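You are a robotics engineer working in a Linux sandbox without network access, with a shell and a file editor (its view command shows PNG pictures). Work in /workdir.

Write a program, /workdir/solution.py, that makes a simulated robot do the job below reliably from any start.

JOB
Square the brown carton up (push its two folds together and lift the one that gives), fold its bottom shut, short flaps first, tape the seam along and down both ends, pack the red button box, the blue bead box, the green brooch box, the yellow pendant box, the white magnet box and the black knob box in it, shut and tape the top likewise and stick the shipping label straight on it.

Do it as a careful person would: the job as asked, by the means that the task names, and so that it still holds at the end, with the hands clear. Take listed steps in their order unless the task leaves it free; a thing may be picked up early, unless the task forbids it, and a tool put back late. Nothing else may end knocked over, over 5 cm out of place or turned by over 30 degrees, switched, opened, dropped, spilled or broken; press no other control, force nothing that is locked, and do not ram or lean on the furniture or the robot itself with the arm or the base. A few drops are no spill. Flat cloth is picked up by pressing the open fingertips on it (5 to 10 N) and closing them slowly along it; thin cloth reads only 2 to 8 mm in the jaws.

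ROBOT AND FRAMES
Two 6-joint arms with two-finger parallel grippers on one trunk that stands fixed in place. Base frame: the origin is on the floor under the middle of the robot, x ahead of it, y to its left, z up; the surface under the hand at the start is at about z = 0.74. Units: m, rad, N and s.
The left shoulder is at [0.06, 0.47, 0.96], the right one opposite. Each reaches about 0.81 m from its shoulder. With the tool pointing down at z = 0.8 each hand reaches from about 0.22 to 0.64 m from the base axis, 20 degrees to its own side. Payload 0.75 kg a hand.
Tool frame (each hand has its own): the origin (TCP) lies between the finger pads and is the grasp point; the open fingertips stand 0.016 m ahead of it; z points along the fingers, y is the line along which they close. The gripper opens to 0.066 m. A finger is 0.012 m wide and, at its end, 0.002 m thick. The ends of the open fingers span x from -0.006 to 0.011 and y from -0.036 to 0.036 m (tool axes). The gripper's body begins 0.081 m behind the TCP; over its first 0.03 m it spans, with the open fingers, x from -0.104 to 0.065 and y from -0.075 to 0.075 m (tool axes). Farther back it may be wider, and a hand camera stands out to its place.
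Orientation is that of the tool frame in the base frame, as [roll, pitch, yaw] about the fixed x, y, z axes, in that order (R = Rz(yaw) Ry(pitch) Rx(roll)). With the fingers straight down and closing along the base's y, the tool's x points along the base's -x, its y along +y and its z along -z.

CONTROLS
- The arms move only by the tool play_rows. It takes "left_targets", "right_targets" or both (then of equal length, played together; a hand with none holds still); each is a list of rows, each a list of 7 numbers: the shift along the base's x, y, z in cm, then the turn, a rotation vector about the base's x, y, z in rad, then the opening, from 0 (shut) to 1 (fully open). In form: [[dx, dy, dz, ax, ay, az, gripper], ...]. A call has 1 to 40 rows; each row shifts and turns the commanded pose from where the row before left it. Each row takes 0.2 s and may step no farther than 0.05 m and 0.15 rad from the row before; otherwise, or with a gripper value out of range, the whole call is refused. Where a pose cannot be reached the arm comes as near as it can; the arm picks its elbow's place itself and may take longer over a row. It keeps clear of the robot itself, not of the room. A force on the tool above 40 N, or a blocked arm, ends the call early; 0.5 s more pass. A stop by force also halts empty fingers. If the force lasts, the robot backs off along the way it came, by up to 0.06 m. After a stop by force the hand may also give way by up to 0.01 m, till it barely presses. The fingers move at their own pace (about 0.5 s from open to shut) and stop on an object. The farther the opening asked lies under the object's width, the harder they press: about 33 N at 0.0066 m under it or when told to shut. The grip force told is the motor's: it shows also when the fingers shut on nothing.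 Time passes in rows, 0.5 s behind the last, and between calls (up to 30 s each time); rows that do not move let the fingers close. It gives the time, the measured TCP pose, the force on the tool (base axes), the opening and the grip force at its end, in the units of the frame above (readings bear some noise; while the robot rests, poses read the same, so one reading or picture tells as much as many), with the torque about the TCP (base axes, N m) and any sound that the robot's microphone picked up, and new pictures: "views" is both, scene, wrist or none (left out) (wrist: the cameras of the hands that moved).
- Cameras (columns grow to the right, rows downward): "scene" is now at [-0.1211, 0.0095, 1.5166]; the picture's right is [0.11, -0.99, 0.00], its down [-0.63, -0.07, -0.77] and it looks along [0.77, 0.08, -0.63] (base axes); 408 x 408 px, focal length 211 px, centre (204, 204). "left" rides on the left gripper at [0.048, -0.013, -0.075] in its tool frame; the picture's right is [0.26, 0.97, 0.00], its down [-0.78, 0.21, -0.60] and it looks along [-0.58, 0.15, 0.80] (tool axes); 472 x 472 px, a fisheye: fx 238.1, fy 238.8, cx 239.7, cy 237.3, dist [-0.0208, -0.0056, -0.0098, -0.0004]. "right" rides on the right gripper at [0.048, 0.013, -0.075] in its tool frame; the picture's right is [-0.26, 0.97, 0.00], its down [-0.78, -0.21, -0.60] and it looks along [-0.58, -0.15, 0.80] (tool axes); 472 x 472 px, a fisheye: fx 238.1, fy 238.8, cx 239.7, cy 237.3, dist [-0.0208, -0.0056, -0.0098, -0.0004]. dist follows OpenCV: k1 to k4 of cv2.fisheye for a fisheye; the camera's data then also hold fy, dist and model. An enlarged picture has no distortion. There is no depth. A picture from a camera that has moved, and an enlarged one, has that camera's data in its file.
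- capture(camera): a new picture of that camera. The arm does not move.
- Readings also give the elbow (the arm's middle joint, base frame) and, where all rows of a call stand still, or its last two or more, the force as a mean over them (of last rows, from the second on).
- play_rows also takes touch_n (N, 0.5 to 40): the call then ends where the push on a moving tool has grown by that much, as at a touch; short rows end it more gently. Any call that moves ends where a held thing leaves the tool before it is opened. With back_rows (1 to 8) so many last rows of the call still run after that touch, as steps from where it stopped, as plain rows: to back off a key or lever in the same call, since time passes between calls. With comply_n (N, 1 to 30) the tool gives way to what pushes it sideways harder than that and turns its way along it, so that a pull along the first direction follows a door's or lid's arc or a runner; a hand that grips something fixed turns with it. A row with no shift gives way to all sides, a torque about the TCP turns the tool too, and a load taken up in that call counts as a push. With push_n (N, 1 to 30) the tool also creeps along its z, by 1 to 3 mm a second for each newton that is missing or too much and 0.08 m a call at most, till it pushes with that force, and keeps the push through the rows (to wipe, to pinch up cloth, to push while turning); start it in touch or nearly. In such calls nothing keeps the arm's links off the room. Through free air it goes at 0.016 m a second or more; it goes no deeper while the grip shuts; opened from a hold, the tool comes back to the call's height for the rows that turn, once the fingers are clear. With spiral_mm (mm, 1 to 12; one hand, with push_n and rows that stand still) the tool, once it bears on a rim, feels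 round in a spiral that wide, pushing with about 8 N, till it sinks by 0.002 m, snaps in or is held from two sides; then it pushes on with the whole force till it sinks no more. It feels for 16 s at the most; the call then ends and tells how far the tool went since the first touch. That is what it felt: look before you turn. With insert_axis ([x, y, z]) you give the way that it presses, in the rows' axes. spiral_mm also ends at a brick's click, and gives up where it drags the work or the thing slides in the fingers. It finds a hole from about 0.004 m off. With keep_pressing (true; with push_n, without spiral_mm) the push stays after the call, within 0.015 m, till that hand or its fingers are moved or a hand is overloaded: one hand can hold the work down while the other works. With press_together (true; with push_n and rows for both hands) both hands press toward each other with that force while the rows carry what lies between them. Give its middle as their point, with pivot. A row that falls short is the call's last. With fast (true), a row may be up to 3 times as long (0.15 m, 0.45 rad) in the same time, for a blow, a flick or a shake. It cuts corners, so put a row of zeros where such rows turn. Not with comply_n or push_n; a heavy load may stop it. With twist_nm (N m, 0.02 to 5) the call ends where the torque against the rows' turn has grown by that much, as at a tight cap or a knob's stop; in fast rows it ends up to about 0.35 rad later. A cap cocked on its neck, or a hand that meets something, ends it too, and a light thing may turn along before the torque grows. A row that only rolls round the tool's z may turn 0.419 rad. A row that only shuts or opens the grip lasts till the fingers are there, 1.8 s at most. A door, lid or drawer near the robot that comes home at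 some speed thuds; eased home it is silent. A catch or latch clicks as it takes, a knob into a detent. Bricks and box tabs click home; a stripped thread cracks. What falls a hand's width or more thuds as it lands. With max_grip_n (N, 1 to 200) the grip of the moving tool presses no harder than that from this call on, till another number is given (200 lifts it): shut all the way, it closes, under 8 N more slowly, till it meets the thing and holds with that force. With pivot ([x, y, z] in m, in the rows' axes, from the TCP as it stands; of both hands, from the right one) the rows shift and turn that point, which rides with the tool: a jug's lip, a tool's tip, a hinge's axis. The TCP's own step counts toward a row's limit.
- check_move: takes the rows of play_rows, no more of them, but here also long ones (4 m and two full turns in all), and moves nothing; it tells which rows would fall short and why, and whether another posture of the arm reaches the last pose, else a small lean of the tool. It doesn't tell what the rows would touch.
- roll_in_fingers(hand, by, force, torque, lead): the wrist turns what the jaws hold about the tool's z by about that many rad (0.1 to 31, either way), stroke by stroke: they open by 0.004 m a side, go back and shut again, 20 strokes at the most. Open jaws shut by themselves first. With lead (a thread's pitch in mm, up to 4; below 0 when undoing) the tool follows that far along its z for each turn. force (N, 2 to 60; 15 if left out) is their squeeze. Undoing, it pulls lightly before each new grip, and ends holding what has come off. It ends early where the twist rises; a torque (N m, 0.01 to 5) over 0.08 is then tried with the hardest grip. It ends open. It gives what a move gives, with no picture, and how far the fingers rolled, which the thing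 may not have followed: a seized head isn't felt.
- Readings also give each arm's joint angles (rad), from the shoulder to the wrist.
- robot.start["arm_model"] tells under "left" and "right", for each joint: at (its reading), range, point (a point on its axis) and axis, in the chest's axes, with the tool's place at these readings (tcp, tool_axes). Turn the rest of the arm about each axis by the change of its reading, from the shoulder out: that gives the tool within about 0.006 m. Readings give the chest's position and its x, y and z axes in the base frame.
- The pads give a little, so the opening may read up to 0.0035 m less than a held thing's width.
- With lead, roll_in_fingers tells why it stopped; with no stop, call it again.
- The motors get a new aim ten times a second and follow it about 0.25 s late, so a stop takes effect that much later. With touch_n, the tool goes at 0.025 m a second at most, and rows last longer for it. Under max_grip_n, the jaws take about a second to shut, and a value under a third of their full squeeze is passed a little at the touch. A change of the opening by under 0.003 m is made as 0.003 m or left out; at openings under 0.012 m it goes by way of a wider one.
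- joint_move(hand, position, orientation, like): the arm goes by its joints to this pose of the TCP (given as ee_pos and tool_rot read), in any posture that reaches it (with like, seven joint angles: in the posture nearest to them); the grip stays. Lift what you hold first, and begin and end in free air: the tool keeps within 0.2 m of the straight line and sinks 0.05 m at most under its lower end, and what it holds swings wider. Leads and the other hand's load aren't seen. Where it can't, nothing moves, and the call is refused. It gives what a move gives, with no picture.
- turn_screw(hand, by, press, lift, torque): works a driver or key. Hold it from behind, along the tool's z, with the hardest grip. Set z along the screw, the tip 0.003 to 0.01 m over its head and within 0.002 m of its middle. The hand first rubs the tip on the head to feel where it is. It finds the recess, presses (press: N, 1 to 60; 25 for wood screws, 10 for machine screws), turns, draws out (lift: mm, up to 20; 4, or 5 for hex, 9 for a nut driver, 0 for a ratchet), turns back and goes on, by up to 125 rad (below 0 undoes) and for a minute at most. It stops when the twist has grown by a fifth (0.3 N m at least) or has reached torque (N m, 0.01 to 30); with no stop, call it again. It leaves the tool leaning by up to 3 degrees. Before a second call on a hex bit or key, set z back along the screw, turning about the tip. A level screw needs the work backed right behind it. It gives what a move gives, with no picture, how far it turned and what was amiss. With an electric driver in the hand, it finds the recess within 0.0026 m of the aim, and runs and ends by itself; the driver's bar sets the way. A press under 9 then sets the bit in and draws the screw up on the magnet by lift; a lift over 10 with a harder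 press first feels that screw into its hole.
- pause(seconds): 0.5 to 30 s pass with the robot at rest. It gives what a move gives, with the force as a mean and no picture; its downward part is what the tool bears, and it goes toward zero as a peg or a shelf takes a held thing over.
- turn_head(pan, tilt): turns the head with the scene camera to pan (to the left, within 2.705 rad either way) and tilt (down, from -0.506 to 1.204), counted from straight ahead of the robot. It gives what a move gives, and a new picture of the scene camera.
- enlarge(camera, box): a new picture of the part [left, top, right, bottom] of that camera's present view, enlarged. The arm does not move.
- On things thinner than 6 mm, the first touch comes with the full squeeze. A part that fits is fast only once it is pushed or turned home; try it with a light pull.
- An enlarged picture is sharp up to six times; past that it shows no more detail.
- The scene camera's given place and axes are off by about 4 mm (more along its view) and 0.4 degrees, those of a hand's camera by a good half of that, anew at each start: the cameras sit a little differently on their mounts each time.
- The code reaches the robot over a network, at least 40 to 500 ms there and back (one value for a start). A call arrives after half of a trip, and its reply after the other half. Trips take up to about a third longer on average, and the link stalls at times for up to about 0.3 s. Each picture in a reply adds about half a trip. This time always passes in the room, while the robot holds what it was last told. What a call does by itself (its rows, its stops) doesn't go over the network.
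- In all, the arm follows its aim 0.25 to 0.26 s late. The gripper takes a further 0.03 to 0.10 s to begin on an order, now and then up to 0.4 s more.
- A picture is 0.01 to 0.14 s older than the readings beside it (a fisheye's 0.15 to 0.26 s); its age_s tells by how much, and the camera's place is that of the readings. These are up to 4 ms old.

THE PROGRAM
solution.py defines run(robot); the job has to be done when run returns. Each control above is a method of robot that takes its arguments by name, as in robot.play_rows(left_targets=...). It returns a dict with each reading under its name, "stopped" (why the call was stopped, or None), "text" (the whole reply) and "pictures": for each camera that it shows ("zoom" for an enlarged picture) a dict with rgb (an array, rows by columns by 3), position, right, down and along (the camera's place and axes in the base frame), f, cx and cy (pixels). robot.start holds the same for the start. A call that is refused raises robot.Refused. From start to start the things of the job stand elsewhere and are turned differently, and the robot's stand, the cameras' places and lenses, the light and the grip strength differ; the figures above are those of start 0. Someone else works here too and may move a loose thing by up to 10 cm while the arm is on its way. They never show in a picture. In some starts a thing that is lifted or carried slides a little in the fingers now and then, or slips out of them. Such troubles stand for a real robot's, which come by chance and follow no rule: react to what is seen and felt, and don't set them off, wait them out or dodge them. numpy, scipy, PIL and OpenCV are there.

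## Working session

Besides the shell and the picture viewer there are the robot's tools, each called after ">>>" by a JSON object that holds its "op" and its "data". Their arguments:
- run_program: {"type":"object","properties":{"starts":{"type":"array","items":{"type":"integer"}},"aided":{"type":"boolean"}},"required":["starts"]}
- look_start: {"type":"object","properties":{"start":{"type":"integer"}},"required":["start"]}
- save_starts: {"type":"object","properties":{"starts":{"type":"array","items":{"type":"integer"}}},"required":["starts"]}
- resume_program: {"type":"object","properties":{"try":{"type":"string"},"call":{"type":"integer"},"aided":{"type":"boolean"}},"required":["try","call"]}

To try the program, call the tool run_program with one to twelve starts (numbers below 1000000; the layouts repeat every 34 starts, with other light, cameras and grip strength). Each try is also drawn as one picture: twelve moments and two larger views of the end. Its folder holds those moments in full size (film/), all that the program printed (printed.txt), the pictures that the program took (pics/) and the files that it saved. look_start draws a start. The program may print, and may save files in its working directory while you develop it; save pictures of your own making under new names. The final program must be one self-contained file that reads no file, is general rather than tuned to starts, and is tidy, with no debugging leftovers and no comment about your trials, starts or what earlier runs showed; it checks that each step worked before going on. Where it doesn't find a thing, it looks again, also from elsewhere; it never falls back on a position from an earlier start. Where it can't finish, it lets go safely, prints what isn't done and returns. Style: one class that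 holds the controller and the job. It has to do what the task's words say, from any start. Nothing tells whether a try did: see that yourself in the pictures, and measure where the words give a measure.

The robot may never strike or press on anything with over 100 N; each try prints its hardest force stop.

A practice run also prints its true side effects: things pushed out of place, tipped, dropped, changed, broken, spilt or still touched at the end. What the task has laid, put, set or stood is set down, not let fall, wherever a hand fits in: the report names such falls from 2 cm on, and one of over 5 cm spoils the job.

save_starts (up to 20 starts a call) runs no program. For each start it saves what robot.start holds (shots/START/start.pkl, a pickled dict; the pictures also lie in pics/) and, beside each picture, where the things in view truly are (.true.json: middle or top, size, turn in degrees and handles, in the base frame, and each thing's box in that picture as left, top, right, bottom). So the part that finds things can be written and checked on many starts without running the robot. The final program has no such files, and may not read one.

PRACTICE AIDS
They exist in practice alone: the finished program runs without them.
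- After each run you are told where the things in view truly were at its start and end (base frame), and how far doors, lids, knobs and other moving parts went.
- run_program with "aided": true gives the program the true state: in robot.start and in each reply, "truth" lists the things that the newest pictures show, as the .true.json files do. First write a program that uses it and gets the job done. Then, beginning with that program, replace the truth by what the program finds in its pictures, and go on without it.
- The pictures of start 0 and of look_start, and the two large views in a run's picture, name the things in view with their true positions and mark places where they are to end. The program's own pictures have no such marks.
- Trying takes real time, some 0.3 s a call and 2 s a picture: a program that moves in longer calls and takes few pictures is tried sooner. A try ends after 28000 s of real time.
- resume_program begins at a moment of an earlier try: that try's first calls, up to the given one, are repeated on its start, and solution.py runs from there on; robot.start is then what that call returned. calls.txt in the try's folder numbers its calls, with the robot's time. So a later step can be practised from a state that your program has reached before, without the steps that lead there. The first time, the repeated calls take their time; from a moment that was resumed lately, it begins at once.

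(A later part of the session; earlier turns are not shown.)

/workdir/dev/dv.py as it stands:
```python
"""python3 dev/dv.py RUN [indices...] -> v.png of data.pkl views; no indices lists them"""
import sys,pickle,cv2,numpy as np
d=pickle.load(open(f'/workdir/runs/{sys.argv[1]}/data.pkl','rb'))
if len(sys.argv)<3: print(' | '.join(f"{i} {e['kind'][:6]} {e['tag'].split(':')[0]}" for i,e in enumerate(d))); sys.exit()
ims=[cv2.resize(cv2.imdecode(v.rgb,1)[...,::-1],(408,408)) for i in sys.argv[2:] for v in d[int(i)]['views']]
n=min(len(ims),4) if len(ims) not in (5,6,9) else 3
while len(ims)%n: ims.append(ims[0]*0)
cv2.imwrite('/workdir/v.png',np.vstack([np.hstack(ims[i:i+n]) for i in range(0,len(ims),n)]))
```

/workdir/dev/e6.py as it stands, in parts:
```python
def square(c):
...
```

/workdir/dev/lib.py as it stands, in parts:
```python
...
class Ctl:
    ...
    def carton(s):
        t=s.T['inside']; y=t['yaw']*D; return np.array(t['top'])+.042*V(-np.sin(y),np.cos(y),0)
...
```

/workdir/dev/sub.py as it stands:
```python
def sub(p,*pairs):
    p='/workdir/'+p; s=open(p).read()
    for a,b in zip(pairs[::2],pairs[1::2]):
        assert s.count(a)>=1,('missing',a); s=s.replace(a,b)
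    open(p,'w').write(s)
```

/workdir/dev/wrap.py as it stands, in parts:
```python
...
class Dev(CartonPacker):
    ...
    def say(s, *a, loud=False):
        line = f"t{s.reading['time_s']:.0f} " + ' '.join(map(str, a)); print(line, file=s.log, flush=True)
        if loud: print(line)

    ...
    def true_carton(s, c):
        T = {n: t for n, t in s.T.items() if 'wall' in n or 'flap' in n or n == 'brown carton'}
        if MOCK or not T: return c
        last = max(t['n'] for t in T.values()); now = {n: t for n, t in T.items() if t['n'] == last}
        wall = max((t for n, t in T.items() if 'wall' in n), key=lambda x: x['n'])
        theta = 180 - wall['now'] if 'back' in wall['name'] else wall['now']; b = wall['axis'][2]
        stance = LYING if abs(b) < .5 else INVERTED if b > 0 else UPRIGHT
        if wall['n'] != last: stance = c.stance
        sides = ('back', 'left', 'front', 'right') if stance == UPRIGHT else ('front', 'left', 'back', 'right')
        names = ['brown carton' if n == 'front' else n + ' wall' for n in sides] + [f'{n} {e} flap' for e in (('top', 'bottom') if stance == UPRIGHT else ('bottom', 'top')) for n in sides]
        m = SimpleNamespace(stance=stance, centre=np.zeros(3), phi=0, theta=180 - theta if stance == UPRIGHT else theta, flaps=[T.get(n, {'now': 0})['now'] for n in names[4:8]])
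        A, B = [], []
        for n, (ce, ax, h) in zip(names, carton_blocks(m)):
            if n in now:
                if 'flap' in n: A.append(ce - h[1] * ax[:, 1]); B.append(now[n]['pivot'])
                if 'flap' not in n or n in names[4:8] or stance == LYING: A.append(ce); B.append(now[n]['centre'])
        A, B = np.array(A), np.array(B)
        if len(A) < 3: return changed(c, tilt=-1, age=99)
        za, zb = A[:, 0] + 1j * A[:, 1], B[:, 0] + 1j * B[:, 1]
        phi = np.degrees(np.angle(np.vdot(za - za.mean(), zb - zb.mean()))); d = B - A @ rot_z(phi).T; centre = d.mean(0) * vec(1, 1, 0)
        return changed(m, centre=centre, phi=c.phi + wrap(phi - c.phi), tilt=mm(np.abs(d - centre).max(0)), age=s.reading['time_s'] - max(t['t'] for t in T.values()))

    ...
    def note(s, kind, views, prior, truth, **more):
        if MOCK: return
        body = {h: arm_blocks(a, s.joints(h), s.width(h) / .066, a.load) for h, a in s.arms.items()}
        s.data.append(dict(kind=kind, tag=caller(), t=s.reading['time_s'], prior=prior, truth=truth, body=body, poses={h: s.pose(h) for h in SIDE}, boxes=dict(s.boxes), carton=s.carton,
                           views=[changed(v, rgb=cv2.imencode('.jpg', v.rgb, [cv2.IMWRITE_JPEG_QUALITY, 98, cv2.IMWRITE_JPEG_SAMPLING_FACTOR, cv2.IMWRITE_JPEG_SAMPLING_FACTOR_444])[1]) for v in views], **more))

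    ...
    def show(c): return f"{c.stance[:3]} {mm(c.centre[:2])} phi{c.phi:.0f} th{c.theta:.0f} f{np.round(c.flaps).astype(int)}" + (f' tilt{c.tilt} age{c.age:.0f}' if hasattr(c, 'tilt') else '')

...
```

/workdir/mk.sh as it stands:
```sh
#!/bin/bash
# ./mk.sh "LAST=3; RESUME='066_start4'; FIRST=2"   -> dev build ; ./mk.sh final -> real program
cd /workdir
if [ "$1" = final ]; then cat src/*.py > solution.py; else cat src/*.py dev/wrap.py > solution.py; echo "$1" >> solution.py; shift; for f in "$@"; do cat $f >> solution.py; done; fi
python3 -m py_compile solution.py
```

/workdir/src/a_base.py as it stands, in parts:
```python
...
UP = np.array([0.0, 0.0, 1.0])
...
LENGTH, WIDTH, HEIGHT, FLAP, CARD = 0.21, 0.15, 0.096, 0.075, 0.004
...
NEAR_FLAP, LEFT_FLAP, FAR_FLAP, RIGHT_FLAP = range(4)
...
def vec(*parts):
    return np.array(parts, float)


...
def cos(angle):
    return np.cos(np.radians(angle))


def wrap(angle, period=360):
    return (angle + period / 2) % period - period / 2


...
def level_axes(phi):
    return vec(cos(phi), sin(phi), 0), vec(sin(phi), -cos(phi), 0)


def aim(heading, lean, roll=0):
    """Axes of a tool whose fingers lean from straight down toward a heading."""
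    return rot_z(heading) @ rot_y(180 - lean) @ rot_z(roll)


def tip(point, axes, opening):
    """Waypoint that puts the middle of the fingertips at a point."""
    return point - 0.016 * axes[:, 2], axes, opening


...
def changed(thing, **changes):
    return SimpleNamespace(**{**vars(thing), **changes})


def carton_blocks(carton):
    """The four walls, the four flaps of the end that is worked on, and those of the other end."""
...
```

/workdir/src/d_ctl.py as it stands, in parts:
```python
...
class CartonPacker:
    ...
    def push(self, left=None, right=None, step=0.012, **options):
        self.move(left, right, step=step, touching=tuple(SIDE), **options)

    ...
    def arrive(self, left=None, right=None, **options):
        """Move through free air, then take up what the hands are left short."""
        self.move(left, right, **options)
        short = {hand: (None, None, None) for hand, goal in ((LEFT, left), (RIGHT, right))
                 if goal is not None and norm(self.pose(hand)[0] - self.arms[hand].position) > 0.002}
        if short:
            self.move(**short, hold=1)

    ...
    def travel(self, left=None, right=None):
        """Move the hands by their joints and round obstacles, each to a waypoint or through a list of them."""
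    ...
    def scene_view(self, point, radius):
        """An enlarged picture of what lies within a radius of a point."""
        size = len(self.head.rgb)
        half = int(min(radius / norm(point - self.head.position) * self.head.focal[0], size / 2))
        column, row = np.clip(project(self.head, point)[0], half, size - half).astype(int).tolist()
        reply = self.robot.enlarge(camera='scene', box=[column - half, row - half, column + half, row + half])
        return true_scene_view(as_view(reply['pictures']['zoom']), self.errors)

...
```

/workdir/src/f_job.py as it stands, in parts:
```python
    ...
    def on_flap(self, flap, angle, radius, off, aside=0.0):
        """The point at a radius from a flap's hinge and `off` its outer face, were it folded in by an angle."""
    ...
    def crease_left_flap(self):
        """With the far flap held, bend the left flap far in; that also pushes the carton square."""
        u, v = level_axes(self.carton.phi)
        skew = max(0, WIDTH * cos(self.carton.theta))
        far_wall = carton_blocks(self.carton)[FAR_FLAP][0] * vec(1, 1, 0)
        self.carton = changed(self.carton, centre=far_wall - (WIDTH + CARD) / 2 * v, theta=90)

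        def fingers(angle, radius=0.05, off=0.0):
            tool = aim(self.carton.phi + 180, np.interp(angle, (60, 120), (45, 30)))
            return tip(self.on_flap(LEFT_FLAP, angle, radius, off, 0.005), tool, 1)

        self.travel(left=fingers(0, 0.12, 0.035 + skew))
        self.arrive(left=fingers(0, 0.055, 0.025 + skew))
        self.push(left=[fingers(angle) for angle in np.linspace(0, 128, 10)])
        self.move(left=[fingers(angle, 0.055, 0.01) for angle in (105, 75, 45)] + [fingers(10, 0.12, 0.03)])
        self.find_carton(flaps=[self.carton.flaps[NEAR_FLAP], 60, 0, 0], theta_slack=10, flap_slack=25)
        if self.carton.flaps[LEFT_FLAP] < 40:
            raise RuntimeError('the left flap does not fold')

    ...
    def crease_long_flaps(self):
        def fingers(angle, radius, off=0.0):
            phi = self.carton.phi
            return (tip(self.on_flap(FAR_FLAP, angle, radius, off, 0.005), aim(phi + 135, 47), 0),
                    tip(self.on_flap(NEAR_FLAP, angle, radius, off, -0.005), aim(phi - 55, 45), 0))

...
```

View /workdir/v.png

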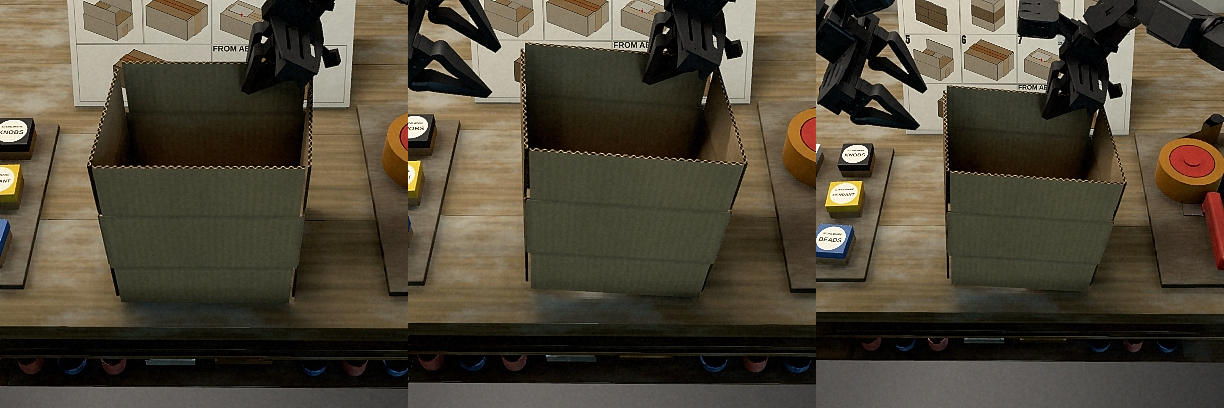

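```bash
cd /workdir && cat dev/e16.py | cut -c1-200; cut -c1-200 runs/033_start4/printed.txt | head -30; sed -n 1,22p dev/e21.py | cut -c1-200; cut -c1-200 runs/040_start4/printed.txt | head -16
```

```text
def stand2(c,h,M,F,M2,yaw2,lean=30,off=.04):
    s=SG[h]; G=F+V(-.008,-s*off,0); R0=Ry(-90*D)@aim(90*s,lean)
    c.one(h,(G-.07*R0[:,2]+V(0,0,.05),R0,.6),joint=True,say=False)
    c.one(h,(G-.05*R0[:,2],R0,.6),fix=1,say=False); c.one(h,(G,R0,.6),fix=1,say=False)
    c.one(h,(None,None,0),hold=4,free=False,say=False)
    W=[]
    for t in np.linspace(0,1,7)[1:]:
        Q=Rz(yaw2*t*D)@Ry(92*D*t); Mt=M+(M2-M)*t; Mt[2]=.74+.075*np.cos(t*np.pi/2)+.123*np.sin(t*np.pi/2)+.025*min(1,3*t)
        W.append((Mt+Q@(G-M),Q@R0,0))
    c.one(h,W,step=.015,turn=.08,say=False)
    Q=Rz(yaw2*D)@Ry(90*D); P=V(M2[0],M2[1],.870)+Q@(G-M)
    c.one(h,(P,Q@R0,0),step=.008,free=False); c.state()
def main(c):
    resume(c,'027_start4')
    c.go(left=(V(.4,.28,.95),aim(-60,20),1),right=(V(.33,-.17,.98),aim(60,30),1),say=False)
    stand2(c,'right',V(.448,.036,.815),V(.363,.015,.89),V(.40,.04,.863),0)
    c.dump('ctl0.pkl')
    B=np.array(c.T['back wall']['centre']); yaw=c.T['brown carton']['yaw']*D; n=V(-np.cos(yaw),-np.sin(yaw),0); m=V(n[1],-n[0],0); azn=np.degrees(np.arctan2(n[1],n[0]))
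    H=V(B[0],B[1],.912)+.103*n-.075*m
    def at(a,r=.05,out=0,off=.012):
        t=a*D; lean=45-15*np.clip((a-60)/60,0,1)
        d=np.cos(t)*UP-np.sin(t)*n; o=np.cos(t)*n+np.sin(t)*UP
        R=aim(azn+180,lean); return (H+off*m+r*d+o*(.004+out)-.016*R[:,2],R,1)
    c.go(left=at(0,.11,.06),joint=True,say=False)
    c.go(left=at(0,.05,.05),fix=1,say=False)
    for seq in((0,),(10,),(20,),(30,45),(60,75),(90,),(75,60,45,30,15),(30,45,60,75,90,105),(120,),(135,),(120,105,90,75,60,45,30)):
        c.go(left=[at(a) for a in seq],free=False,step=.012); c.state()
        if seq[-1] in(90,135,30,15,10): c.zoom(V(.4,.04,.92),.22)
    c.dump()
t46 r[475 -21 968] e[0 0 5] r0.8 F[7 5 5] w2.2/33
    C[0.328, 0.064, 0.865] yaw-92.0 tilt90 bbf=1 btf=0 bw=105 fbf=1 in[0.405, 0.061, 0.907] -92.0 lbf=0 lw=75 rbf=-0 rw=75
t52 l[416 142 973] e[ 0  2 -1] r0.3 F[-7  6  0]
    C[0.322, 0.034, 0.865] yaw-92.0 tilt90 bbf=1 bw=94 fbf=1 in[0.398, 0.031, 0.907] -92.0 lbf=3 lw=86 rbf=-0 rw=86
t53 l[416 133 972] e[ 0  2 -1] r0.4 F[-7  6  0]
    C[0.321, 0.021, 0.864] yaw-92.0 tilt90 bbf=1 bw=89 fbf=1 in[0.398, 0.018, 0.907] -92.0 lbf=4 lw=91 rbf=-0 rw=91
t54 l[416 126 970] e[ 1  4 -1] r0.5 F[-7  8  1]
    C[0.321, 0.02, 0.864] yaw-92.0 tilt90 bbf=1 bw=88 fbf=1 in[0.398, 0.017, 0.907] -92.0 lbf=10 lw=92 rbf=-0 rw=92
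t55 l[419 108 962] e[4 5 1] r0.6 F[-6  9  2]
    C[0.322, 0.019, 0.864] yaw-92.0 tilt90 bbf=1 bw=88 fbf=1 in[0.398, 0.016, 0.906] -92.0 lbf=28 lw=92 rbf=-0 rw=92
t57 l[420  91 952] e[ 6  3 11] r1.9 F[-7 11  9]
    C[0.324, 0.019, 0.864] yaw-93.0 tilt90 bbf=-0 bw=88 fbf=1 in[0.4, 0.015, 0.906] -93.0 lbf=47 lw=92 rbf=-0 rw=92
t58 l[418  84 943] e[ 3  1 14] r2.5 F[-5  6  9]
    C[0.324, 0.02, 0.864] yaw-93.0 tilt90 bbf=-0 bw=89 fbf=1 in[0.401, 0.015, 0.906] -93.0 lbf=64 lw=91 rbf=-0 rw=91
t61 l[415 128 966] e[ 0  1 -7] r0.7 F[ 7 -4 -1]
    C[0.324, 0.02, 0.864] yaw-93.0 tilt90 bbf=1 bw=89 fbf=1 in[0.401, 0.016, 0.906] -93.0 lbf=32 lw=91 rbf=-0 rw=91
t64 l[417  84 936] e[ 3  0 19] r2.7 F[-10  11  14]
    C[0.325, 0.02, 0.864] yaw-93.0 tilt90 bbf=1 bw=89 fbf=1 in[0.402, 0.016, 0.906] -93.0 lbf=70 lw=91 rbf=-0 rw=91
t65 l[415  85 915] e[ 0 -2 10] r2.1 F[-7  5  8]
    C[0.325, 0.027, 0.864] yaw-93.0 tilt90 bbf=1 bw=92 fbf=1 in[0.402, 0.023, 0.906] -93.0 lbf=104 ltf=0 lw=88 rbf=-0
t66 l[412  91 898] e[-3 -3  4] r1.4 F[ 0 -4  5]
    C[0.323, 0.033, 0.864] yaw-93.0 tilt90 bbf=1 bw=93 fbf=1 in[0.399, 0.029, 0.906] -93.0 lbf=129 ltf=0 lw=87 rbf=-0
t70 l[415 115 962] e[ 0  1 -6] r0.7 F[ 7 -4  0]
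    C[0.323, 0.034, 0.864] yaw-94.0 tilt90 bbf=1 bw=92 fbf=1 in[0.4, 0.029, 0.906] -94.0 lbf=73 lw=88 rbf=-0 rw=88
def main(c):
    resume(c,'033_start4',4,True); C,phi=where(c); u,v=axes(phi); zh=.912
    H=C-.073*v+zh*UP; R0=aim(phi+180,45); G=tip(H+.066*u-.002*v+.0*UP,R0,0)[0]
    c.go(left=(G-.1*R0[:,2]+.03*UP,R0,.45),say=False); c.go(left=(G-.07*R0[:,2]+.02*UP,R0,.45),fix=1,say=False)
    c.go(left=[(G+.025*UP,R0,.45),(G,R0,.45)],free=False,step=.012); c.state()
    c.go(left=(None,None,0),hold=4,free=False); c.state(); c.zoom(C+.92*UP,.22)
    unpinch(c,'right'); c.go(right=(V(.42,-.15,1.05),aim(86,45),.4),say=False)
    K=C-.103*u+(zh-.004)*UP
    def at(a,r=.042,out=0):
        t=a*D; return tip(K+.015*v+r*(np.cos(t)*UP+np.sin(t)*u)+(.007+out)*(np.sin(t)*UP-np.cos(t)*u),aim(phi,45),.4)
    c.go(right=at(0,.055,.025),fix=1,say=False)
    for seq in((0,15,30,45),(60,75,90,105)):
        c.go(right=[at(a,.055-.015*a/105) for a in seq],free=False,step=.012); c.state()
    def rot(a,g=0,back=0):
        Q=mat(u*a*D); return (H+Q@(G-H-back*R0[:,2]),Q@R0,g)
    for seq in((10,20),(30,),(40,),(50,)):
        c.go(left=[rot(a) for a in seq],free=False,step=.012,turn=.08); c.state()
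    c.zoom(C+.92*UP,.22)
    c.go(right=[at(60,.05,.02),at(20,.09,.04)],step=.015); c.state()
    K=C+.073*v+zh*UP
    def at(a,r=.05,out=0):
        t=a*D; return tip(K-.03*u+r*(np.cos(t)*UP-np.sin(t)*v)+(.008+out)*(np.sin(t)*UP+np.cos(t)*v),aim(phi,45),0)
    C[0.323, 0.034, 0.864] yaw-94.0 tilt90 bbf=1 bw=92 fbf=1 in[0.4, 0.029, 0.906] -94.0 lbf=73 lw=88 rbf=-0 rw=88
t75 l[329 111 927] e[-2 -1  3] r0.5 F[ 2 -1  5] w29.2/0
    C[0.322, 0.033, 0.864] yaw-93.0 tilt90 bbf=1 bw=92 fbf=1 in[0.399, 0.029, 0.906] -93.0 lbf=93 lw=88 rbf=-0 rw=88
t77 l[328 111 925] e[-3 -1  2] r0.4 F[ 0 -1  6] w2.6/33
    C[0.323, 0.033, 0.864] yaw-94.0 tilt90 bbf=2 bw=92 fbf=0 in[0.4, 0.027, 0.906] -94.0 lbf=89 lw=88 rbf=-0 rw=88
t86 r[414 -62 958] e[ 5 -5 -1] r0.7 F[ -6 -10   2] w26.3/0
    C[0.325, 0.033, 0.864] yaw-93.0 tilt90 bbf=1 bw=88 fbf=0 in[0.401, 0.029, 0.906] -93.0 lbf=84 lw=92 rbf=36 rw=92
t88 r[412 -47 922] e[ 2 -1  6] r0.9 F[2 3 7] w26.3/0
    C[0.325, 0.033, 0.864] yaw-93.0 tilt90 bbf=1 bw=88 fbf=0 in[0.401, 0.029, 0.906] -93.0 lbf=85 lw=92 rbf=100 rw=92
t90 l[340 114 932] e[6 3 8] r4.7 F[-4  5  9] w3.3/33
    C[0.328, 0.036, 0.87] yaw-95.0 tilt92 bbf=-1 bw=87 fbf=11 in[0.407, 0.03, 0.909] -95.0 lbf=86 lw=92 rbf=106 rw=92
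t91 l[346 115 934] e[ 9  4 11] r4.7 F[-4  8 12] w3.7/33
    C[0.329, 0.038, 0.873] yaw-96.0 tilt93 bbf=-1 bw=87 fbf=20 in[0.408, 0.03, 0.91] -96.0 lbf=88 lw=93 rbf=106 rw=93
t92 l[339 113 924] e[1 3 2] r1.6 F[-6  5  3] w4.1/33
    C[0.321, 0.037, 0.864] yaw-97.0 tilt90 bbf=-1 bw=88 fbf=37 in[0.397, 0.028, 0.906] -97.0 lbf=91 lw=92 rbf=105 rw=92
t94 l[340 111 923] e[0 0 2] r1.6 F[-6  5  4] w4.4/33
```

```bash
cd /workdir && tail -8 runs/067_start4/calls.txt | cut -c1-60; cat > dev/x1.py <<'E'
class X(Aided):
    def peek(s, *a):
        s.note('peek', [s.scene_view(s.carton.centre + .88 * UP, .2)], None, None); s.say(*a, s.show(s.true_carton(s.carton)), loud=True)
    def fold_flaps(self):
        u, v = level_axes(self.carton.phi)
        skew = max(0, WIDTH * cos(self.carton.theta))
        far_wall = carton_blocks(self.carton)[FAR_FLAP][0] * vec(1, 1, 0)
        self.carton = changed(self.carton, centre=far_wall - (WIDTH + CARD) / 2 * v, theta=90)
        def fingers(angle, radius=0.05, off=0.0):
            tool = aim(self.carton.phi + 180, np.interp(angle, (60, 120), (45, 30)))
            return tip(self.on_flap(LEFT_FLAP, angle, radius, off, ASIDE), tool, 1)
        self.travel(left=fingers(0, 0.12, 0.035 + skew))
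        self.arrive(left=fingers(0, RAD, 0.025 + skew))
        for a, off in ((0, .018), (0, .01), (0, .003), (5, 0), (12, 0), (20, 0), (30, 0), (45, 0)):
            self.push(left=fingers(a, RAD, off)); self.peek(a, off)
E
./mk.sh "LAST=5; RESUME='067_start4'; FIRST=4; CLASS='X'; ASIDE=.005; RAD=.05" dev/x1.py
```

```text
101 159.4 s play_rows
102 159.5 s enlarge
103 161.3 s play_rows
104 162.6 s play_rows
105 167.2 s play_rows
106 169.8 s play_rows
107 169.9 s enlarge
108 170.0 s enlarge
```

>>> {"op": "resume_program", "data": {"try": "067_start4", "call": 102, "aided": true}}

```text
start 4: the program ran to its end; ended at 170 s after 18 calls; force stops 0; side effects: carton left bottom is still touched; carton back bottom is still touched; picture: runs/068_start4/film.png
truly, at the start (base frame, m): red button box middle [0.395, 0.397, 0.769], turned -87.0 degrees; brown carton inside top [0.423, 0.1, 0.818], turned -90.0 degrees; blue bead box middle [0.395, 0.303, 0.769], turned -94.0 degrees; green brooch box middle [0.485, 0.397, 0.769], turned -89.0 degrees; yellow pendant box middle [0.485, 0.303, 0.769], turned -87.0 degrees; white magnet box middle [0.575, 0.397, 0.769], turned -94.0 degrees; black knob box middle [0.575, 0.303, 0.769], turned -89.0 degrees; shipping label middle [0.5, -0.407, 0.827], turned -90.0 degrees; brown carton back bottom flap middle [0.379, -0.05, 0.751], turned to 0.0 degrees (shut 90.0, open 0.0); brown carton front bottom flap middle [0.379, 0.1, 0.742], turned to 0.0 degrees (shut 90.0, open 0.0); brown carton left bottom flap middle [0.383, 0.13, 0.748], turned to 0.0 degrees (shut 90.0, open 0.0); brown carton back wall middle [0.466, -0.05, 0.751], turned to 178.0 degrees (shut 90.0, open 0.0); brown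 carton left wall middle [0.465, 0.13, 0.748], turned to 2.0 degrees (shut 90.0, open 0.0); brown carton back top flap middle [0.552, -0.05, 0.751], turned to 0.0 degrees (shut 90.0, open 0.0); brown carton front top flap middle [0.552, 0.1, 0.742], turned to 0.0 degrees (shut 90.0, open 0.0); brown carton left top flap middle [0.548, 0.13, 0.748], turned to 0.0 degrees (shut 90.0, open 0.0)
truly, at the end (base frame, m): brown carton middle [0.353, -0.065, 0.864], turned -91.0 degrees; red button box middle [0.395, 0.397, 0.769], turned -87.0 degrees; brown carton inside top [0.43, -0.067, 0.906], turned -91.0 degrees; blue bead box middle [0.395, 0.303, 0.769], turned -94.0 degrees; green brooch box middle [0.485, 0.397, 0.769], turned -89.0 degrees; yellow pendant box middle [0.485, 0.303, 0.769], turned -87.0 degrees; white magnet box middle [0.575, 0.397, 0.769], turned -94.0 degrees; black knob box middle [0.575, 0.303, 0.769], turned -89.0 degrees; shipping label middle [0.5, -0.409, 0.827], turned -90.0 degrees; brown carton left bottom flap middle [0.425, 0.071, 0.946], turned to 9.3 degrees (shut 90.0, open 0.0); brown carton back bottom flap middle [0.49, 0.006, 0.95], turned to -2.6 degrees (shut 90.0, open 0.0); brown carton left wall middle [0.422, 0.077, 0.864], turned to 119.2 degrees (shut 90.0, open 0.0); brown carton back wall middle [0.489, 0.005, 0.864], turned to 60.8 degrees (shut 90.0, open 0.0); brown carton right bottom flap middle [0.419, -0.136, 0.947], turned to -0.0 degrees (shut 90.0, open 0.0); brown carton front bottom flap middle [0.353, -0.065, 0.951], turned to 0.4 degrees (shut 90.0, open 0.0); brown carton right wall middle [0.42, -0.136, 0.864], turned to 119.2 degrees (shut 90.0, open 0.0)
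truly, parts that move: brown carton back bottom flap turns from 90 (shut) to 0 (open) degrees: 0 at the start, -2.6 to 1 on the way, -2.6 at the end; brown carton front bottom flap turns from 90 (shut) to 0 (open) degrees: 0 at the start, 0 to 0.4 on the way, 0.4 at the end; brown carton left bottom flap turns from 90 (shut) to 0 (open) degrees: 0 at the start, 0 to 9.3 on the way, 9.3 at the end; brown carton back wall turns from 90 (shut) to 0 (open) degrees: 178 at the start, 45 to 178 on the way, 60.8 at the end; brown carton left wall turns from 90 (shut) to 0 (open) degrees: 2 at the start, 2 to 135 on the way, 119.2 at the end; brown carton back top flap turns from 90 (shut) to 0 (open) degrees: 0 at the start, 0 to 0.1 on the way, 0.1 at the end; brown carton front top flap turns from 90 (shut) to 0 (open) degrees: 0 at the start, 0 to 0 on the way, 0 at the end; brown carton left top flap turns from 90 (shut) to 0 (open) degrees: 0 at the start, 0 to 0 on the way, 0 at the end
t164 0 0.018 inv [405  20] phi90 th85 f[0 0 0 0] tilt[1 1 2] age0
t164 0 0.01 inv [405  18] phi90 th87 f[0 1 0 0] tilt[1 0 2] age0
t165 0 0.003 inv [405  14] phi90 th89 f[0 3 0 0] tilt[1 1 2] age0
t166 5 0 inv [405  11] phi90 th91 f[0 7 0 0] tilt[1 1 2] age0
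t167 12 0 inv [407   3] phi90 th97 f[0 8 0 0] tilt[1 1 2] age0
t168 20 0 inv [410  -8] phi90 th105 f[0 9 0 0] tilt[1 1 2] age0
t169 30 0 inv [413 -16] phi90 th109 f[ 0  9 -1  0] tilt[1 0 2] age0
t170 45 0 inv [421 -30] phi89 th119 f[ 0  9 -3  0] tilt[1 1 2] age0
t170 END inv [421 -30] phi89 th119 f[ 0  9 -3  0] tilt[1 1 2] age0 real 20
```

```bash
cd /workdir && grep "l\[" runs/068_start4/log.txt | cut -c1-150; python3 dev/dv.py 068_start4 1 3 5 7
```

```text
t161 fold_flaps:1342/travel l[ 410  182 1040] e[0 1 1] F[-7  3 -2]
t162 fold_flaps:1343/arrive l[410 172 970] e[0 2 0] F[2 0 2]
t164 fold_flaps:1345/push l[410 150 970] e[0 0 0] F[-6  4 -1]
t164 fold_flaps:1345/push l[410 141 969] e[ 0 -1  0] F[-7  5 -1]
t165 fold_flaps:1345/push l[411 134 968] e[ 1 -1 -1] F[-6  6  0]
t166 fold_flaps:1345/push l[412 129 969] e[ 2  2 -1] F[-7  6 -1]
t167 fold_flaps:1345/push l[412 123 969] e[2 2 0] F[-6  8 -1]
t168 fold_flaps:1345/push l[412 116 968] e[2 2 1] F[-7  7  0]
t169 fold_flaps:1345/push l[414 111 966] e[4 4 1] F[-8 11  0]
t170 fold_flaps:1345/push l[413  99 957] e[3 3 0] F[-10  12   2]
```

View /workdir/v.png

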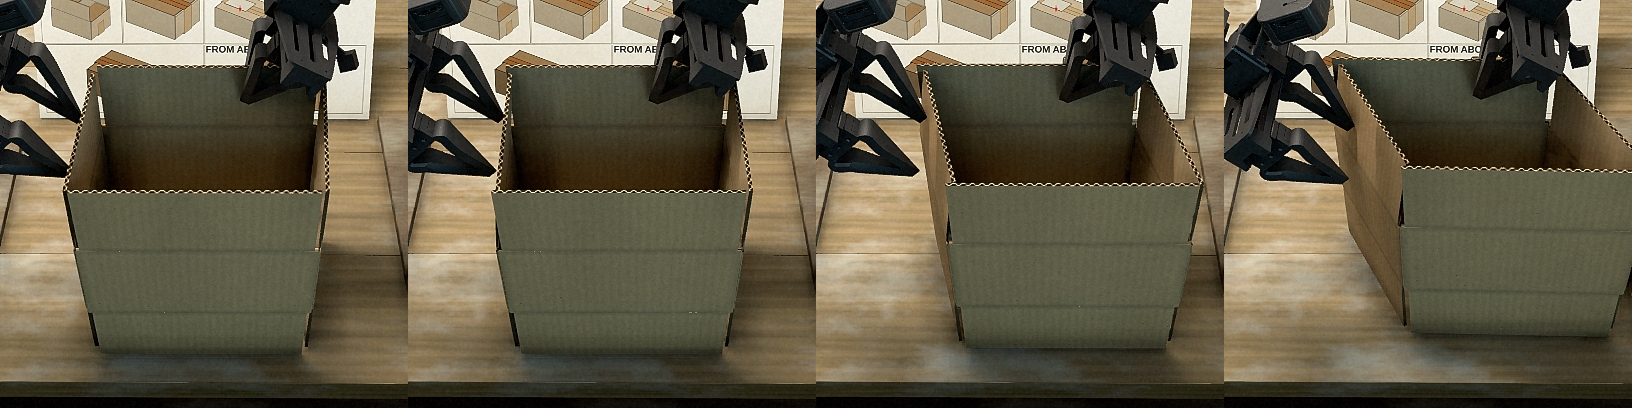

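```bash
cd /workdir && python3 - <<'E'
import sys; sys.path.insert(0,'dev')
from sub import sub
sub('src/f_job.py', '''        """With the far flap held, bend the left flap far in; that also pushes the carton square."""''',
'''        """With the far flap held, bend the left flap far in; that also pushes the carton square.

        The push begins high up and close to the held wall, so that the flap gives before the walls do."""''',
"""        def fingers(angle, radius=0.05, off=0.0):
            tool = aim(self.carton.phi + 180, np.interp(angle, (60, 120), (45, 30)))
            return tip(self.on_flap(LEFT_FLAP, angle, radius, off, 0.005), tool, 1)
""","""        def fingers(angle, radius, off=0.0):
            tool = aim(self.carton.phi + 180, np.interp(angle, (60, 120), (45, 30)))
            return tip(self.on_flap(LEFT_FLAP, angle, radius, off, np.interp(angle, (25, 70), (0.024, 0.005))), tool, 1)
""","""        self.arrive(left=fingers(0, 0.055, 0.025 + skew))
        self.push(left=[fingers(angle) for angle in np.linspace(0, 128, 10)])""","""        self.arrive(left=fingers(0, 0.062, 0.025 + skew))
        self.push(left=[fingers(angle, np.interp(angle, (25, 70), (0.062, 0.05))) for angle in np.linspace(0, 128, 10)])""")
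E
./mk.sh "LAST=12; RESUME='067_start4'; FIRST=4"
```

```text
(no output)
```

>>> {"op": "resume_program", "data": {"try": "067_start4", "call": 102, "aided": true}}

```text
start 4: the program ran to its end; ended at 171 s after 7 calls; force stops 0; side effects: carton back bottom is still touched; picture: runs/069_start4/film.png
truly, at the start (base frame, m): red button box middle [0.395, 0.397, 0.769], turned -87.0 degrees; brown carton inside top [0.423, 0.1, 0.818], turned -90.0 degrees; blue bead box middle [0.395, 0.303, 0.769], turned -94.0 degrees; green brooch box middle [0.485, 0.397, 0.769], turned -89.0 degrees; yellow pendant box middle [0.485, 0.303, 0.769], turned -87.0 degrees; white magnet box middle [0.575, 0.397, 0.769], turned -94.0 degrees; black knob box middle [0.575, 0.303, 0.769], turned -89.0 degrees; shipping label middle [0.5, -0.407, 0.827], turned -90.0 degrees; brown carton back bottom flap middle [0.379, -0.05, 0.751], turned to 0.0 degrees (shut 90.0, open 0.0); brown carton front bottom flap middle [0.379, 0.1, 0.742], turned to 0.0 degrees (shut 90.0, open 0.0); brown carton left bottom flap middle [0.383, 0.13, 0.748], turned to 0.0 degrees (shut 90.0, open 0.0); brown carton back wall middle [0.466, -0.05, 0.751], turned to 178.0 degrees (shut 90.0, open 0.0); brown carton left wall middle [0.465, 0.13, 0.748], turned to 2.0 degrees (shut 90.0, open 0.0); brown carton back top flap middle [0.552, -0.05, 0.751], turned to 0.0 degrees (shut 90.0, open 0.0); brown carton front top flap middle [0.552, 0.1, 0.742], turned to 0.0 degrees (shut 90.0, open 0.0); brown carton left top flap middle [0.548, 0.13, 0.748], turned to 0.0 degrees (shut 90.0, open 0.0)
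truly, at the end (base frame, m): brown carton middle [0.328, 0.004, 0.864], turned -89.0 degrees; red button box middle [0.395, 0.397, 0.769], turned -87.0 degrees; brown carton inside top [0.405, 0.005, 0.906], turned -89.0 degrees; blue bead box middle [0.395, 0.303, 0.769], turned -94.0 degrees; green brooch box middle [0.485, 0.397, 0.769], turned -89.0 degrees; yellow pendant box middle [0.485, 0.303, 0.769], turned -87.0 degrees; white magnet box middle [0.575, 0.397, 0.769], turned -94.0 degrees; black knob box middle [0.575, 0.303, 0.769], turned -89.0 degrees; shipping label middle [0.5, -0.409, 0.827], turned -90.0 degrees; brown carton back bottom flap middle [0.481, 0.012, 0.951], turned to 0.1 degrees (shut 90.0, open 0.0); brown carton back wall middle [0.482, 0.012, 0.864], turned to 88.0 degrees (shut 90.0, open 0.0); brown carton right bottom flap middle [0.407, -0.099, 0.947], turned to -0.0 degrees (shut 90.0, open 0.0); brown carton left bottom flap middle [0.404, 0.091, 0.938], turned to 39.2 degrees (shut 90.0, open 0.0); brown carton right wall middle [0.407, -0.099, 0.864], turned to 92.0 degrees (shut 90.0, open 0.0); brown carton front bottom flap middle [0.328, 0.004, 0.95], turned to 0.4 degrees (shut 90.0, open 0.0); brown carton left wall middle [0.403, 0.115, 0.864], turned to 92.0 degrees (shut 90.0, open 0.0)
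truly, parts that move: brown carton back bottom flap turns from 90 (shut) to 0 (open) degrees: 0 at the start, -0.1 to 0.9 on the way, 0.1 at the end; brown carton front bottom flap turns from 90 (shut) to 0 (open) degrees: 0 at the start, 0 to 0.4 on the way, 0.4 at the end; brown carton left bottom flap turns from 90 (shut) to 0 (open) degrees: 0 at the start, 0 to 79.7 on the way, 39.2 at the end; brown carton back wall turns from 90 (shut) to 0 (open) degrees: 178 at the start, 88 to 178 on the way, 88 at the end; brown carton left wall turns from 90 (shut) to 0 (open) degrees: 2 at the start, 2 to 92 on the way, 92 at the end; brown carton back top flap turns from 90 (shut) to 0 (open) degrees: 0 at the start, 0 to 0.1 on the way, 0.1 at the end; brown carton front top flap turns from 90 (shut) to 0 (open) degrees: 0 at the start, 0 to 0 on the way, 0 at the end; brown carton left top flap turns from 90 (shut) to 0 (open) degrees: 0 at the start, 0 to 0 on the way, 0 at the end
t171 FAILED 4 RuntimeError('the left flap does not fold') ['fold_flaps:821', 'crease_left_flap:814'] inv [405   8] phi91 th92 f[ 0 39  0  0] tilt[1 0 2] age0
```

```bash
cd /workdir && grep -v "arrive\|travel\|approach" runs/069_start4/log.txt | cut -c1-140
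```

```text
t160 == 4 fold_flaps real 0
t168 crease_left_flap:810/push l[426  83 937] e[16  0 43] F[-5 13 34]
t171 crease_left_flap:811/move l[ 431  139 1047] e[ 2 -2  4] F[-1  0 -4]
t171   LOOK crease_left_flap:812/crease_left_flap inv [405   8] phi91 th92 f[ 0 39  0  0] tilt[1 0 2] age0 off [ 0 -6]
t171 FAILED 4 RuntimeError('the left flap does not fold') ['fold_flaps:821', 'crease_left_flap:814'] inv [405   8] phi91 th92 f[ 0 39  0  0]
```

```bash
cd /workdir && python3 - <<'E'
import sys; sys.path.insert(0,'dev')
from sub import sub
sub('src/f_job.py', """            tool = aim(self.carton.phi + 180, np.interp(angle, (60, 120), (45, 30)))
            return tip(self.on_flap(LEFT_FLAP, angle, radius, off, np.interp(angle, (25, 70), (0.024, 0.005))), tool, 1)
""","""            aside = np.interp(angle, (25, 70), (0.024, 0.005))
            return tip(self.on_flap(LEFT_FLAP, angle, radius, off, aside), aim(self.carton.phi + 180, 45), 1)
""","""(25, 70), (0.062, 0.05))) for angle in np.linspace(0, 128, 10)])""","""(25, 75), (0.062, 0.038))) for angle in range(0, 109, 12)],
                  hold=5)""", "[fingers(angle, 0.055, 0.01) for angle in (105, 75, 45)]", "[fingers(angle, 0.045, 0.01) for angle in (75, 45)]", "self.carton.flaps[LEFT_FLAP] < 40", "self.carton.flaps[LEFT_FLAP] < 42")
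E
./mk.sh "LAST=12; RESUME='067_start4'; FIRST=4"
```

```text
(no output)
```

>>> {"op": "resume_program", "data": {"try": "067_start4", "call": 102, "aided": true}}

```text
start 4: the program ran to its end; ended at 378 s after 122 calls; force stops 0; side effects: none; picture: runs/070_start4/film.png
truly, at the start (base frame, m): red button box middle [0.395, 0.397, 0.769], turned -87.0 degrees; brown carton inside top [0.423, 0.1, 0.818], turned -90.0 degrees; blue bead box middle [0.395, 0.303, 0.769], turned -94.0 degrees; green brooch box middle [0.485, 0.397, 0.769], turned -89.0 degrees; yellow pendant box middle [0.485, 0.303, 0.769], turned -87.0 degrees; white magnet box middle [0.575, 0.397, 0.769], turned -94.0 degrees; black knob box middle [0.575, 0.303, 0.769], turned -89.0 degrees; shipping label middle [0.5, -0.407, 0.827], turned -90.0 degrees; brown carton back bottom flap middle [0.379, -0.05, 0.751], turned to 0.0 degrees (shut 90.0, open 0.0); brown carton front bottom flap middle [0.379, 0.1, 0.742], turned to 0.0 degrees (shut 90.0, open 0.0); brown carton left bottom flap middle [0.383, 0.13, 0.748], turned to 0.0 degrees (shut 90.0, open 0.0); brown carton back wall middle [0.466, -0.05, 0.751], turned to 178.0 degrees (shut 90.0, open 0.0); brown carton left wall middle [0.465, 0.13, 0.748], turned to 2.0 degrees (shut 90.0, open 0.0); brown carton back top flap middle [0.552, -0.05, 0.751], turned to 0.0 degrees (shut 90.0, open 0.0); brown carton front top flap middle [0.552, 0.1, 0.742], turned to 0.0 degrees (shut 90.0, open 0.0); brown carton left top flap middle [0.548, 0.13, 0.748], turned to 0.0 degrees (shut 90.0, open 0.0)
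truly, at the end (base frame, m): brown carton middle [0.44, 0.046, 0.79], turned -91.0 degrees; red button box middle [0.395, 0.397, 0.769], turned -87.0 degrees; brown carton inside top [0.364, 0.048, 0.748], turned -91.0 degrees; blue bead box middle [0.396, 0.308, 0.769], turned -98.0 degrees; green brooch box middle [0.485, 0.397, 0.769], turned -89.0 degrees; yellow pendant box middle [0.485, 0.303, 0.769], turned -87.0 degrees; white magnet box middle [0.575, 0.397, 0.769], turned -94.0 degrees; black knob box middle [0.575, 0.303, 0.769], turned -89.0 degrees; shipping label middle [0.5, -0.409, 0.827], turned -90.0 degrees; brown carton left top flap middle [0.366, 0.152, 0.872], turned to 1.3 degrees (shut 90.0, open 0.0); brown carton right top flap middle [0.361, -0.061, 0.872], turned to -0.0 degrees (shut 90.0, open 0.0); brown carton left wall middle [0.366, 0.153, 0.79], turned to 89.0 degrees (shut 90.0, open 0.0); red tape gun middle [0.507, -0.277, 0.781], turned -3.0 degrees; brown carton front top flap middle [0.461, 0.045, 0.87], turned to -33.3 degrees (shut 90.0, open 0.0); order board middle [0.485, 0.35, 0.746], turned -90.0 degrees; brown carton right wall middle [0.361, -0.06, 0.79], turned to 89.0 degrees (shut 90.0, open 0.0)
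truly, parts that move: brown carton back bottom flap turns from 90 (shut) to 0 (open) degrees: 0 at the start, -1.5 to 90.3 on the way, 90.2 at the end; brown carton front bottom flap turns from 90 (shut) to 0 (open) degrees: 0 at the start, 0 to 90.3 on the way, 90.2 at the end; brown carton left bottom flap turns from 90 (shut) to 0 (open) degrees: 0 at the start, 0 to 107.1 on the way, 89.9 at the end; brown carton back wall turns from 90 (shut) to 0 (open) degrees: 178 at the start, 87.6 to 178 on the way, 91 at the end; brown carton left wall turns from 90 (shut) to 0 (open) degrees: 2 at the start, 2 to 92.4 on the way, 89 at the end; brown carton back top flap turns from 90 (shut) to 0 (open) degrees: 0 at the start, -75.8 to 1.4 on the way, -36.5 at the end; brown carton front top flap turns from 90 (shut) to 0 (open) degrees: 0 at the start, -70.1 to 1.3 on the way, -33.3 at the end; brown carton left top flap turns from 90 (shut) to 0 (open) degrees: 0 at the start, 0 to 1.3 on the way, 1.3 at the end
t241 MOVED fetch_gun:918/fetch_gun [  1 -15   0]
t378 FAILED 11 RuntimeError('the long flaps do not stay spread') ['spread_flaps:1057'] upr [363  46] phi89 th91 f[  1   1 -33   0] tilt[0 1 1] age0
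```

```bash
cd /workdir && grep -v "arrive\|travel\|approach" runs/070_start4/log.txt | cut -c1-140
```

```text
t160 == 4 fold_flaps real 0
t168 crease_left_flap:810/push l[410  89 916] e[ 0 -2  5] F[ 2 -2  6]
t170 crease_left_flap:812/move l[ 431  139 1045] e[ 1 -2  1] F[-1  0 -5]
t170   LOOK crease_left_flap:813/crease_left_flap inv [403  13] phi91 th90 f[ 0 56  0  0] tilt[1 1 2] age0 off [-2 -1]
t176 fold_flaps:829/push l[328  88 926] e[ 1 -1  3] F[ 1 -1  6] w30.3
t177 pinch_card:782/grip l[327  87 926] e[ 1 -2  2] F[ 0 -1  7] w2.6
t180 fold_flaps:832/withdraw r[481 -24 962] e[-5  3  3] F[-9 -7 -3] w39.2
t181 fold_flaps:832/withdraw r[ 486  -60 1023] e[-1  1  4] F[ 0  0 -3] w39.2
t188 fold_flaps:847/push r[420 -58 933] e[ 1  2 18] F[ 4  2 13] w26.3
t190 fold_flaps:848/push l[339  90 922] e[3 1 1] F[-8  7  3] w4.4
t193 fold_flaps:849/move r[ 418 -117 1020] e[-2 -2  0] F[-1  0 -4] w26.3
t199 fold_flaps:853/push r[433 -27 935] e[ 2  1 12] F[3 1 9] w0.0
t201 fold_flaps:854/move r[ 486  -27 1028] e[-1  1 -2] F[-11  -7  -3] w0.0
t203 fold_flaps:855/push l[332  88 928] e[ 2 -1  5] F[ 6 -4  0] w2.6
t204 fold_flaps:856/grip l[332  88 930] e[ 1 -1  7] F[ 4 -5  2] w26.3
t206 fold_flaps:857/move l[ 367  131 1017] e[ 3  1 -1] F[-1  0 -6] w26.6
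t208   LOOK fold_flaps:860/fold_flaps inv [424 132] phi78 th91 f[23 86 37 85] tilt[ 1  4 10] age0 off [ 21 119]
t208 == 5 shut_end real 82
t219 shift_carton:879/push_both l[364 114 894] e[ 0  6 -1] F[3 1 0] r[464 -83 889] e[  9 -14  -5] F[ -6 -14  -2]
t221 shift_carton:880/move_both l[321 171 937] e[3 1 3] F[ 5 -5 -1] r[ 500 -129  931] e[-1  2 -3] F[-11  -6  -2]
t223   LOOK shift_carton:883/shift_carton inv [407  16] phi151 th89 f[23 84 35 86] tilt[1 0 1] age0 off [-3 -4]
t232 crease_long_flaps:894/push_both l[416  55 931] e[ 1 -2 12] F[ 2  0 10] w0.0 r[399 -22 932] e[ 1  4 12] F[ 3  2 11] w0.0
t235 crease_long_flaps:896/move_both l[ 445  114 1028] e[1 3 2] F[-1  0 -4] w0.0 r[ 367  -79 1027] e[-1  0  1] F[7 6 1] w0.0
t237   LOOK crease_long_flaps:900/crease_long_flaps inv [409  20] phi151 th90 f[48 87 48 87] tilt[1 1 1] age0 off [2 4]
t237 == 6 fetch_gun real 116
t241   LOOK red tape gun [ 506 -278  781] -2 off [  2 -18   0]
t241 MOVED fetch_gun:918/fetch_gun [  1 -15   0]
t242   LOOK red tape gun [ 506 -278  781] -2 off [0 0 0]
t248 fetch_gun:921/grip r[ 468 -293  773] e[1 1 1] F[-7 -3  8] w21.8
t254 == 7 lay_tape real 140
t255   HELD [ 43 -16  15] beta 31.6 twist -0.2 was [ 36 -16  13]
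t261 hold_top:968/push l[343  50 931] e[ 3 -7 14] F[-3  1 20]
t265 lay_tape:986/roll r[ 558  -54 1054] e[ 13 -12   5] F[18  3 -2] w22.2 roller[-115   -1  -43] q5 0.69 heard: rip
t268 lay_tape:987/roll r[ 548  -43 1116] e[2 0 0] F[-12  -7  -9] w21.8 roller[-92   2  22] q5 0.87 heard: rip, rip
t269 lay_tape:988/move r[ 554  -46 1113] e[2 1 1] F[-13  -7  -9] w21.8 roller[-99   2  18] q5 0.88
t274 lay_tape:989/roll r[ 481  -18 1100] e[-3 -3 29] F[9 5 8] w21.8 roller[-5  2 12] q5 0.63 heard: rip, rip, rip
t277 let_go_of_top:971/move l[ 464  169 1015] e[ 1 -1 -3] F[-8  4 -2]
t282 lay_tape:991/roll r[ 369   44 1107] e[-3 -2 28] F[4 4 6] w21.8 roller[103   4  12] q5 0.40 heard: rip, rip, rip, rip
t286 lay_tape:992/move r[ 206  142 1070] e[0 1 2] F[  0 -12  -6] w21.8 roller[104   3  20] q5 0.94
t286   HELD [ 43 -16  17] beta 31.9 twist 0.2 was [ 43 -16  15]
t286   LOOK lay_tape:994/lay_tape inv [410  19] phi151 th89 f[90 90 90 90] tilt[1 0 0] age0 off [1 0]
t291 hold_top:968/push l[440  24 931] e[ 3 -1 14] F[ 0  1 13]
t296 lay_tape:997/roll r[ 208  138 1032] e[-14   5   7] F[-5 15 -4] w22.6 roller[107   4 -24] q5 0.89 heard: rip
t297 lay_tape:998/roll r[ 209  138 1005] e[-13   6   4] F[-6  5 -1] w22.9 roller[106   5 -51] q5 0.88 heard: rip
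t304 lay_tape:999/move r[ 333  -88 1205] e[-1  1  3] F[ 4  6 -1] w21.8 roller[  51 -139  103] q5 0.73 heard: snap
t306 let_go_of_top:971/move l[ 465  172 1017] e[ 0  2 -1] F[ 9 -5  0]
t309   LOOK lay_tape:1003/lay_tape inv [413  17] phi152 th89 f[90 90 90 90] tilt[1 1 0] age0 off [ 2 -3]
t309 == 8 return_gun real 240
t317 return_gun:943/push r[ 464 -290  775] e[3 2 3] F[-5 -3  2] w21.8 roller[-373 -195 -120] q5 0.33
t318 return_gun:945/withdraw r[ 465 -290  774] e[4 2 1] F[-3 -2  3] w45.9
t320 return_gun:945/withdraw r[ 407 -289  854] e[ 4  1 -1] F[ 5  3 -4] w45.9
t320 == 9 lay_on_side real 256
t330 shift_carton:879/push_both l[473 116 894] e[ 9 13 -1] F[-9 13  1] r[358 -69 893] e[ 1 -5 -1] F[ 4  1 -1]
t332 shift_carton:880/move_both l[496 174 936] e[ 1 -1  1] F[12 -8  0] r[ 329 -138  935] e[ 4 -3  0] F[ 4  6 -1]
t334   LOOK shift_carton:883/shift_carton inv [412  21] phi92 th89 f[90 90 90 90] tilt[1 1 0] age0 off [2 1]
t342 roll_over:1026/push l[452 139 863] e[4 6 0] F[-10  12   5] w0.0 r[458 -98 861] e[ 4 -9 -2] F[-15 -14   2] w0.0
t345 roll_over:1027/push_both l[429 138 915] e[2 6 0] F[ 7  0 -1] w0.0 r[ 431 -100  912] e[ 3 -9 -4] F[ 8  1 -2] w0.0
t348 roll_over:1028/push_both l[387 138 855] e[5 7 0] F[4 5 4] w0.0 r[ 386 -100  854] e[ 5 -9 -1] F[ 4 -5  5] w0.0
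t350 roll_over:1029/move_both l[381 201 919] e[0 2 1] F[ 0 -1 -4] w0.0 r[ 382 -165  916] e[ 0 -6 -2] F[ 6  4 -2] w0.0
t350   LOOK lay_on_side:1034/lay_on_side lyi [376  18] phi89 th89 f[90 90 90 90] tilt[1 1 1] age0 off [ 4 -2]
t350 == 10 set_upright real 293
t356 roll_over:1026/push l[425 136 868] e[ 5  7 -1] F[-10  16   4] w0.0 r[ 421 -101  871] e[ 4 -8  1] F[-12 -17   4] w0.0
t359 roll_over:1027/push_both l[362 164 897] e[ 4  7 -3] F[ 6  4 -2] w0.0 r[361 -74 898] e[ 3 -8 -3] F[ 6 -2 -2] w0.0
t362 roll_over:1028/push_both l[322 168 833] e[ 4  7 -1] F[3 8 5] w0.0 r[322 -70 830] e[ 4 -9 -4] F[ 2 -9  5] w0.0
t364 roll_over:1029/move_both l[316 233 896] e[-1  4  0] F[ 0 -1 -4] w0.0 r[ 317 -132  900] e[-1 -3  3] F[ 5  5 -3] w0.0
t364   LOOK set_upright:1038/set_upright upr [363  49] phi90 th91 f[1 1 1 0] tilt[0 1 1] age0 off [-2 -1]
t364 == 11 spread_flaps real 311
t373 spread_flaps:1051/push_both l[482  51 873] e[ 1 -5 12] F[-4  1  8] w0.0 r[250  43 869] e[5 1 8] F[4 1 9] w0.0
t375 spread_flaps:1052/move_both l[415  57 974] e[1 0 1] F[ 0  0 -4] w0.0 r[313  41 973] e[2 0 0] F[-1 -2 -5] w0.0
t378   LOOK spread_flaps:1055/spread_flaps upr [363  46] phi89 th91 f[  1   1 -33   0] tilt[0 1 1] age0 off [ 1 -2]
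t378 FAILED 11 RuntimeError('the long flaps do not stay spread') ['spread_flaps:1057'] upr [363  46] phi89 th91 f[  1   1 -33   0] tilt[0 1 
```

```bash
cd /workdir && awk '$2>202 && $2<209' runs/070_start4/calls.txt | cut -c1-50; python3 - <<'E'
import sys; sys.path.insert(0,'dev')
from sub import sub
sub('dev/wrap.py', "flaps=[T.get(n, {'now': 0})['now'] for n in names[4:8]])", "flaps=[now[n]['now'] if n in now else f for n, f in zip(names[4:8], c.flaps)], seen=[n in now for n in names[4:8]])")
E
ls runs/070_start4/film; python3 - <<'E'
import cv2,glob,numpy as np
f=sorted(glob.glob('/workdir/runs/070_start4/film/*')); print(cv2.imread(f[0]).shape)
E
python3 dev/dv.py 070_start4 0 1 2
```

```text
124 203.0 s play_rows
125 204.4 s play_rows
126 205.9 s play_rows
127 208.2 s play_rows
128 208.3 s enlarge
00_159s.png
01_170s.png
02_190s.png
03_201s.png
04_213s.png
05_237s.png
06_254s.png
07_282s.png
08_304s.png
09_324s.png
10_362s.png
11_378s.png
(400, 640, 3)
```

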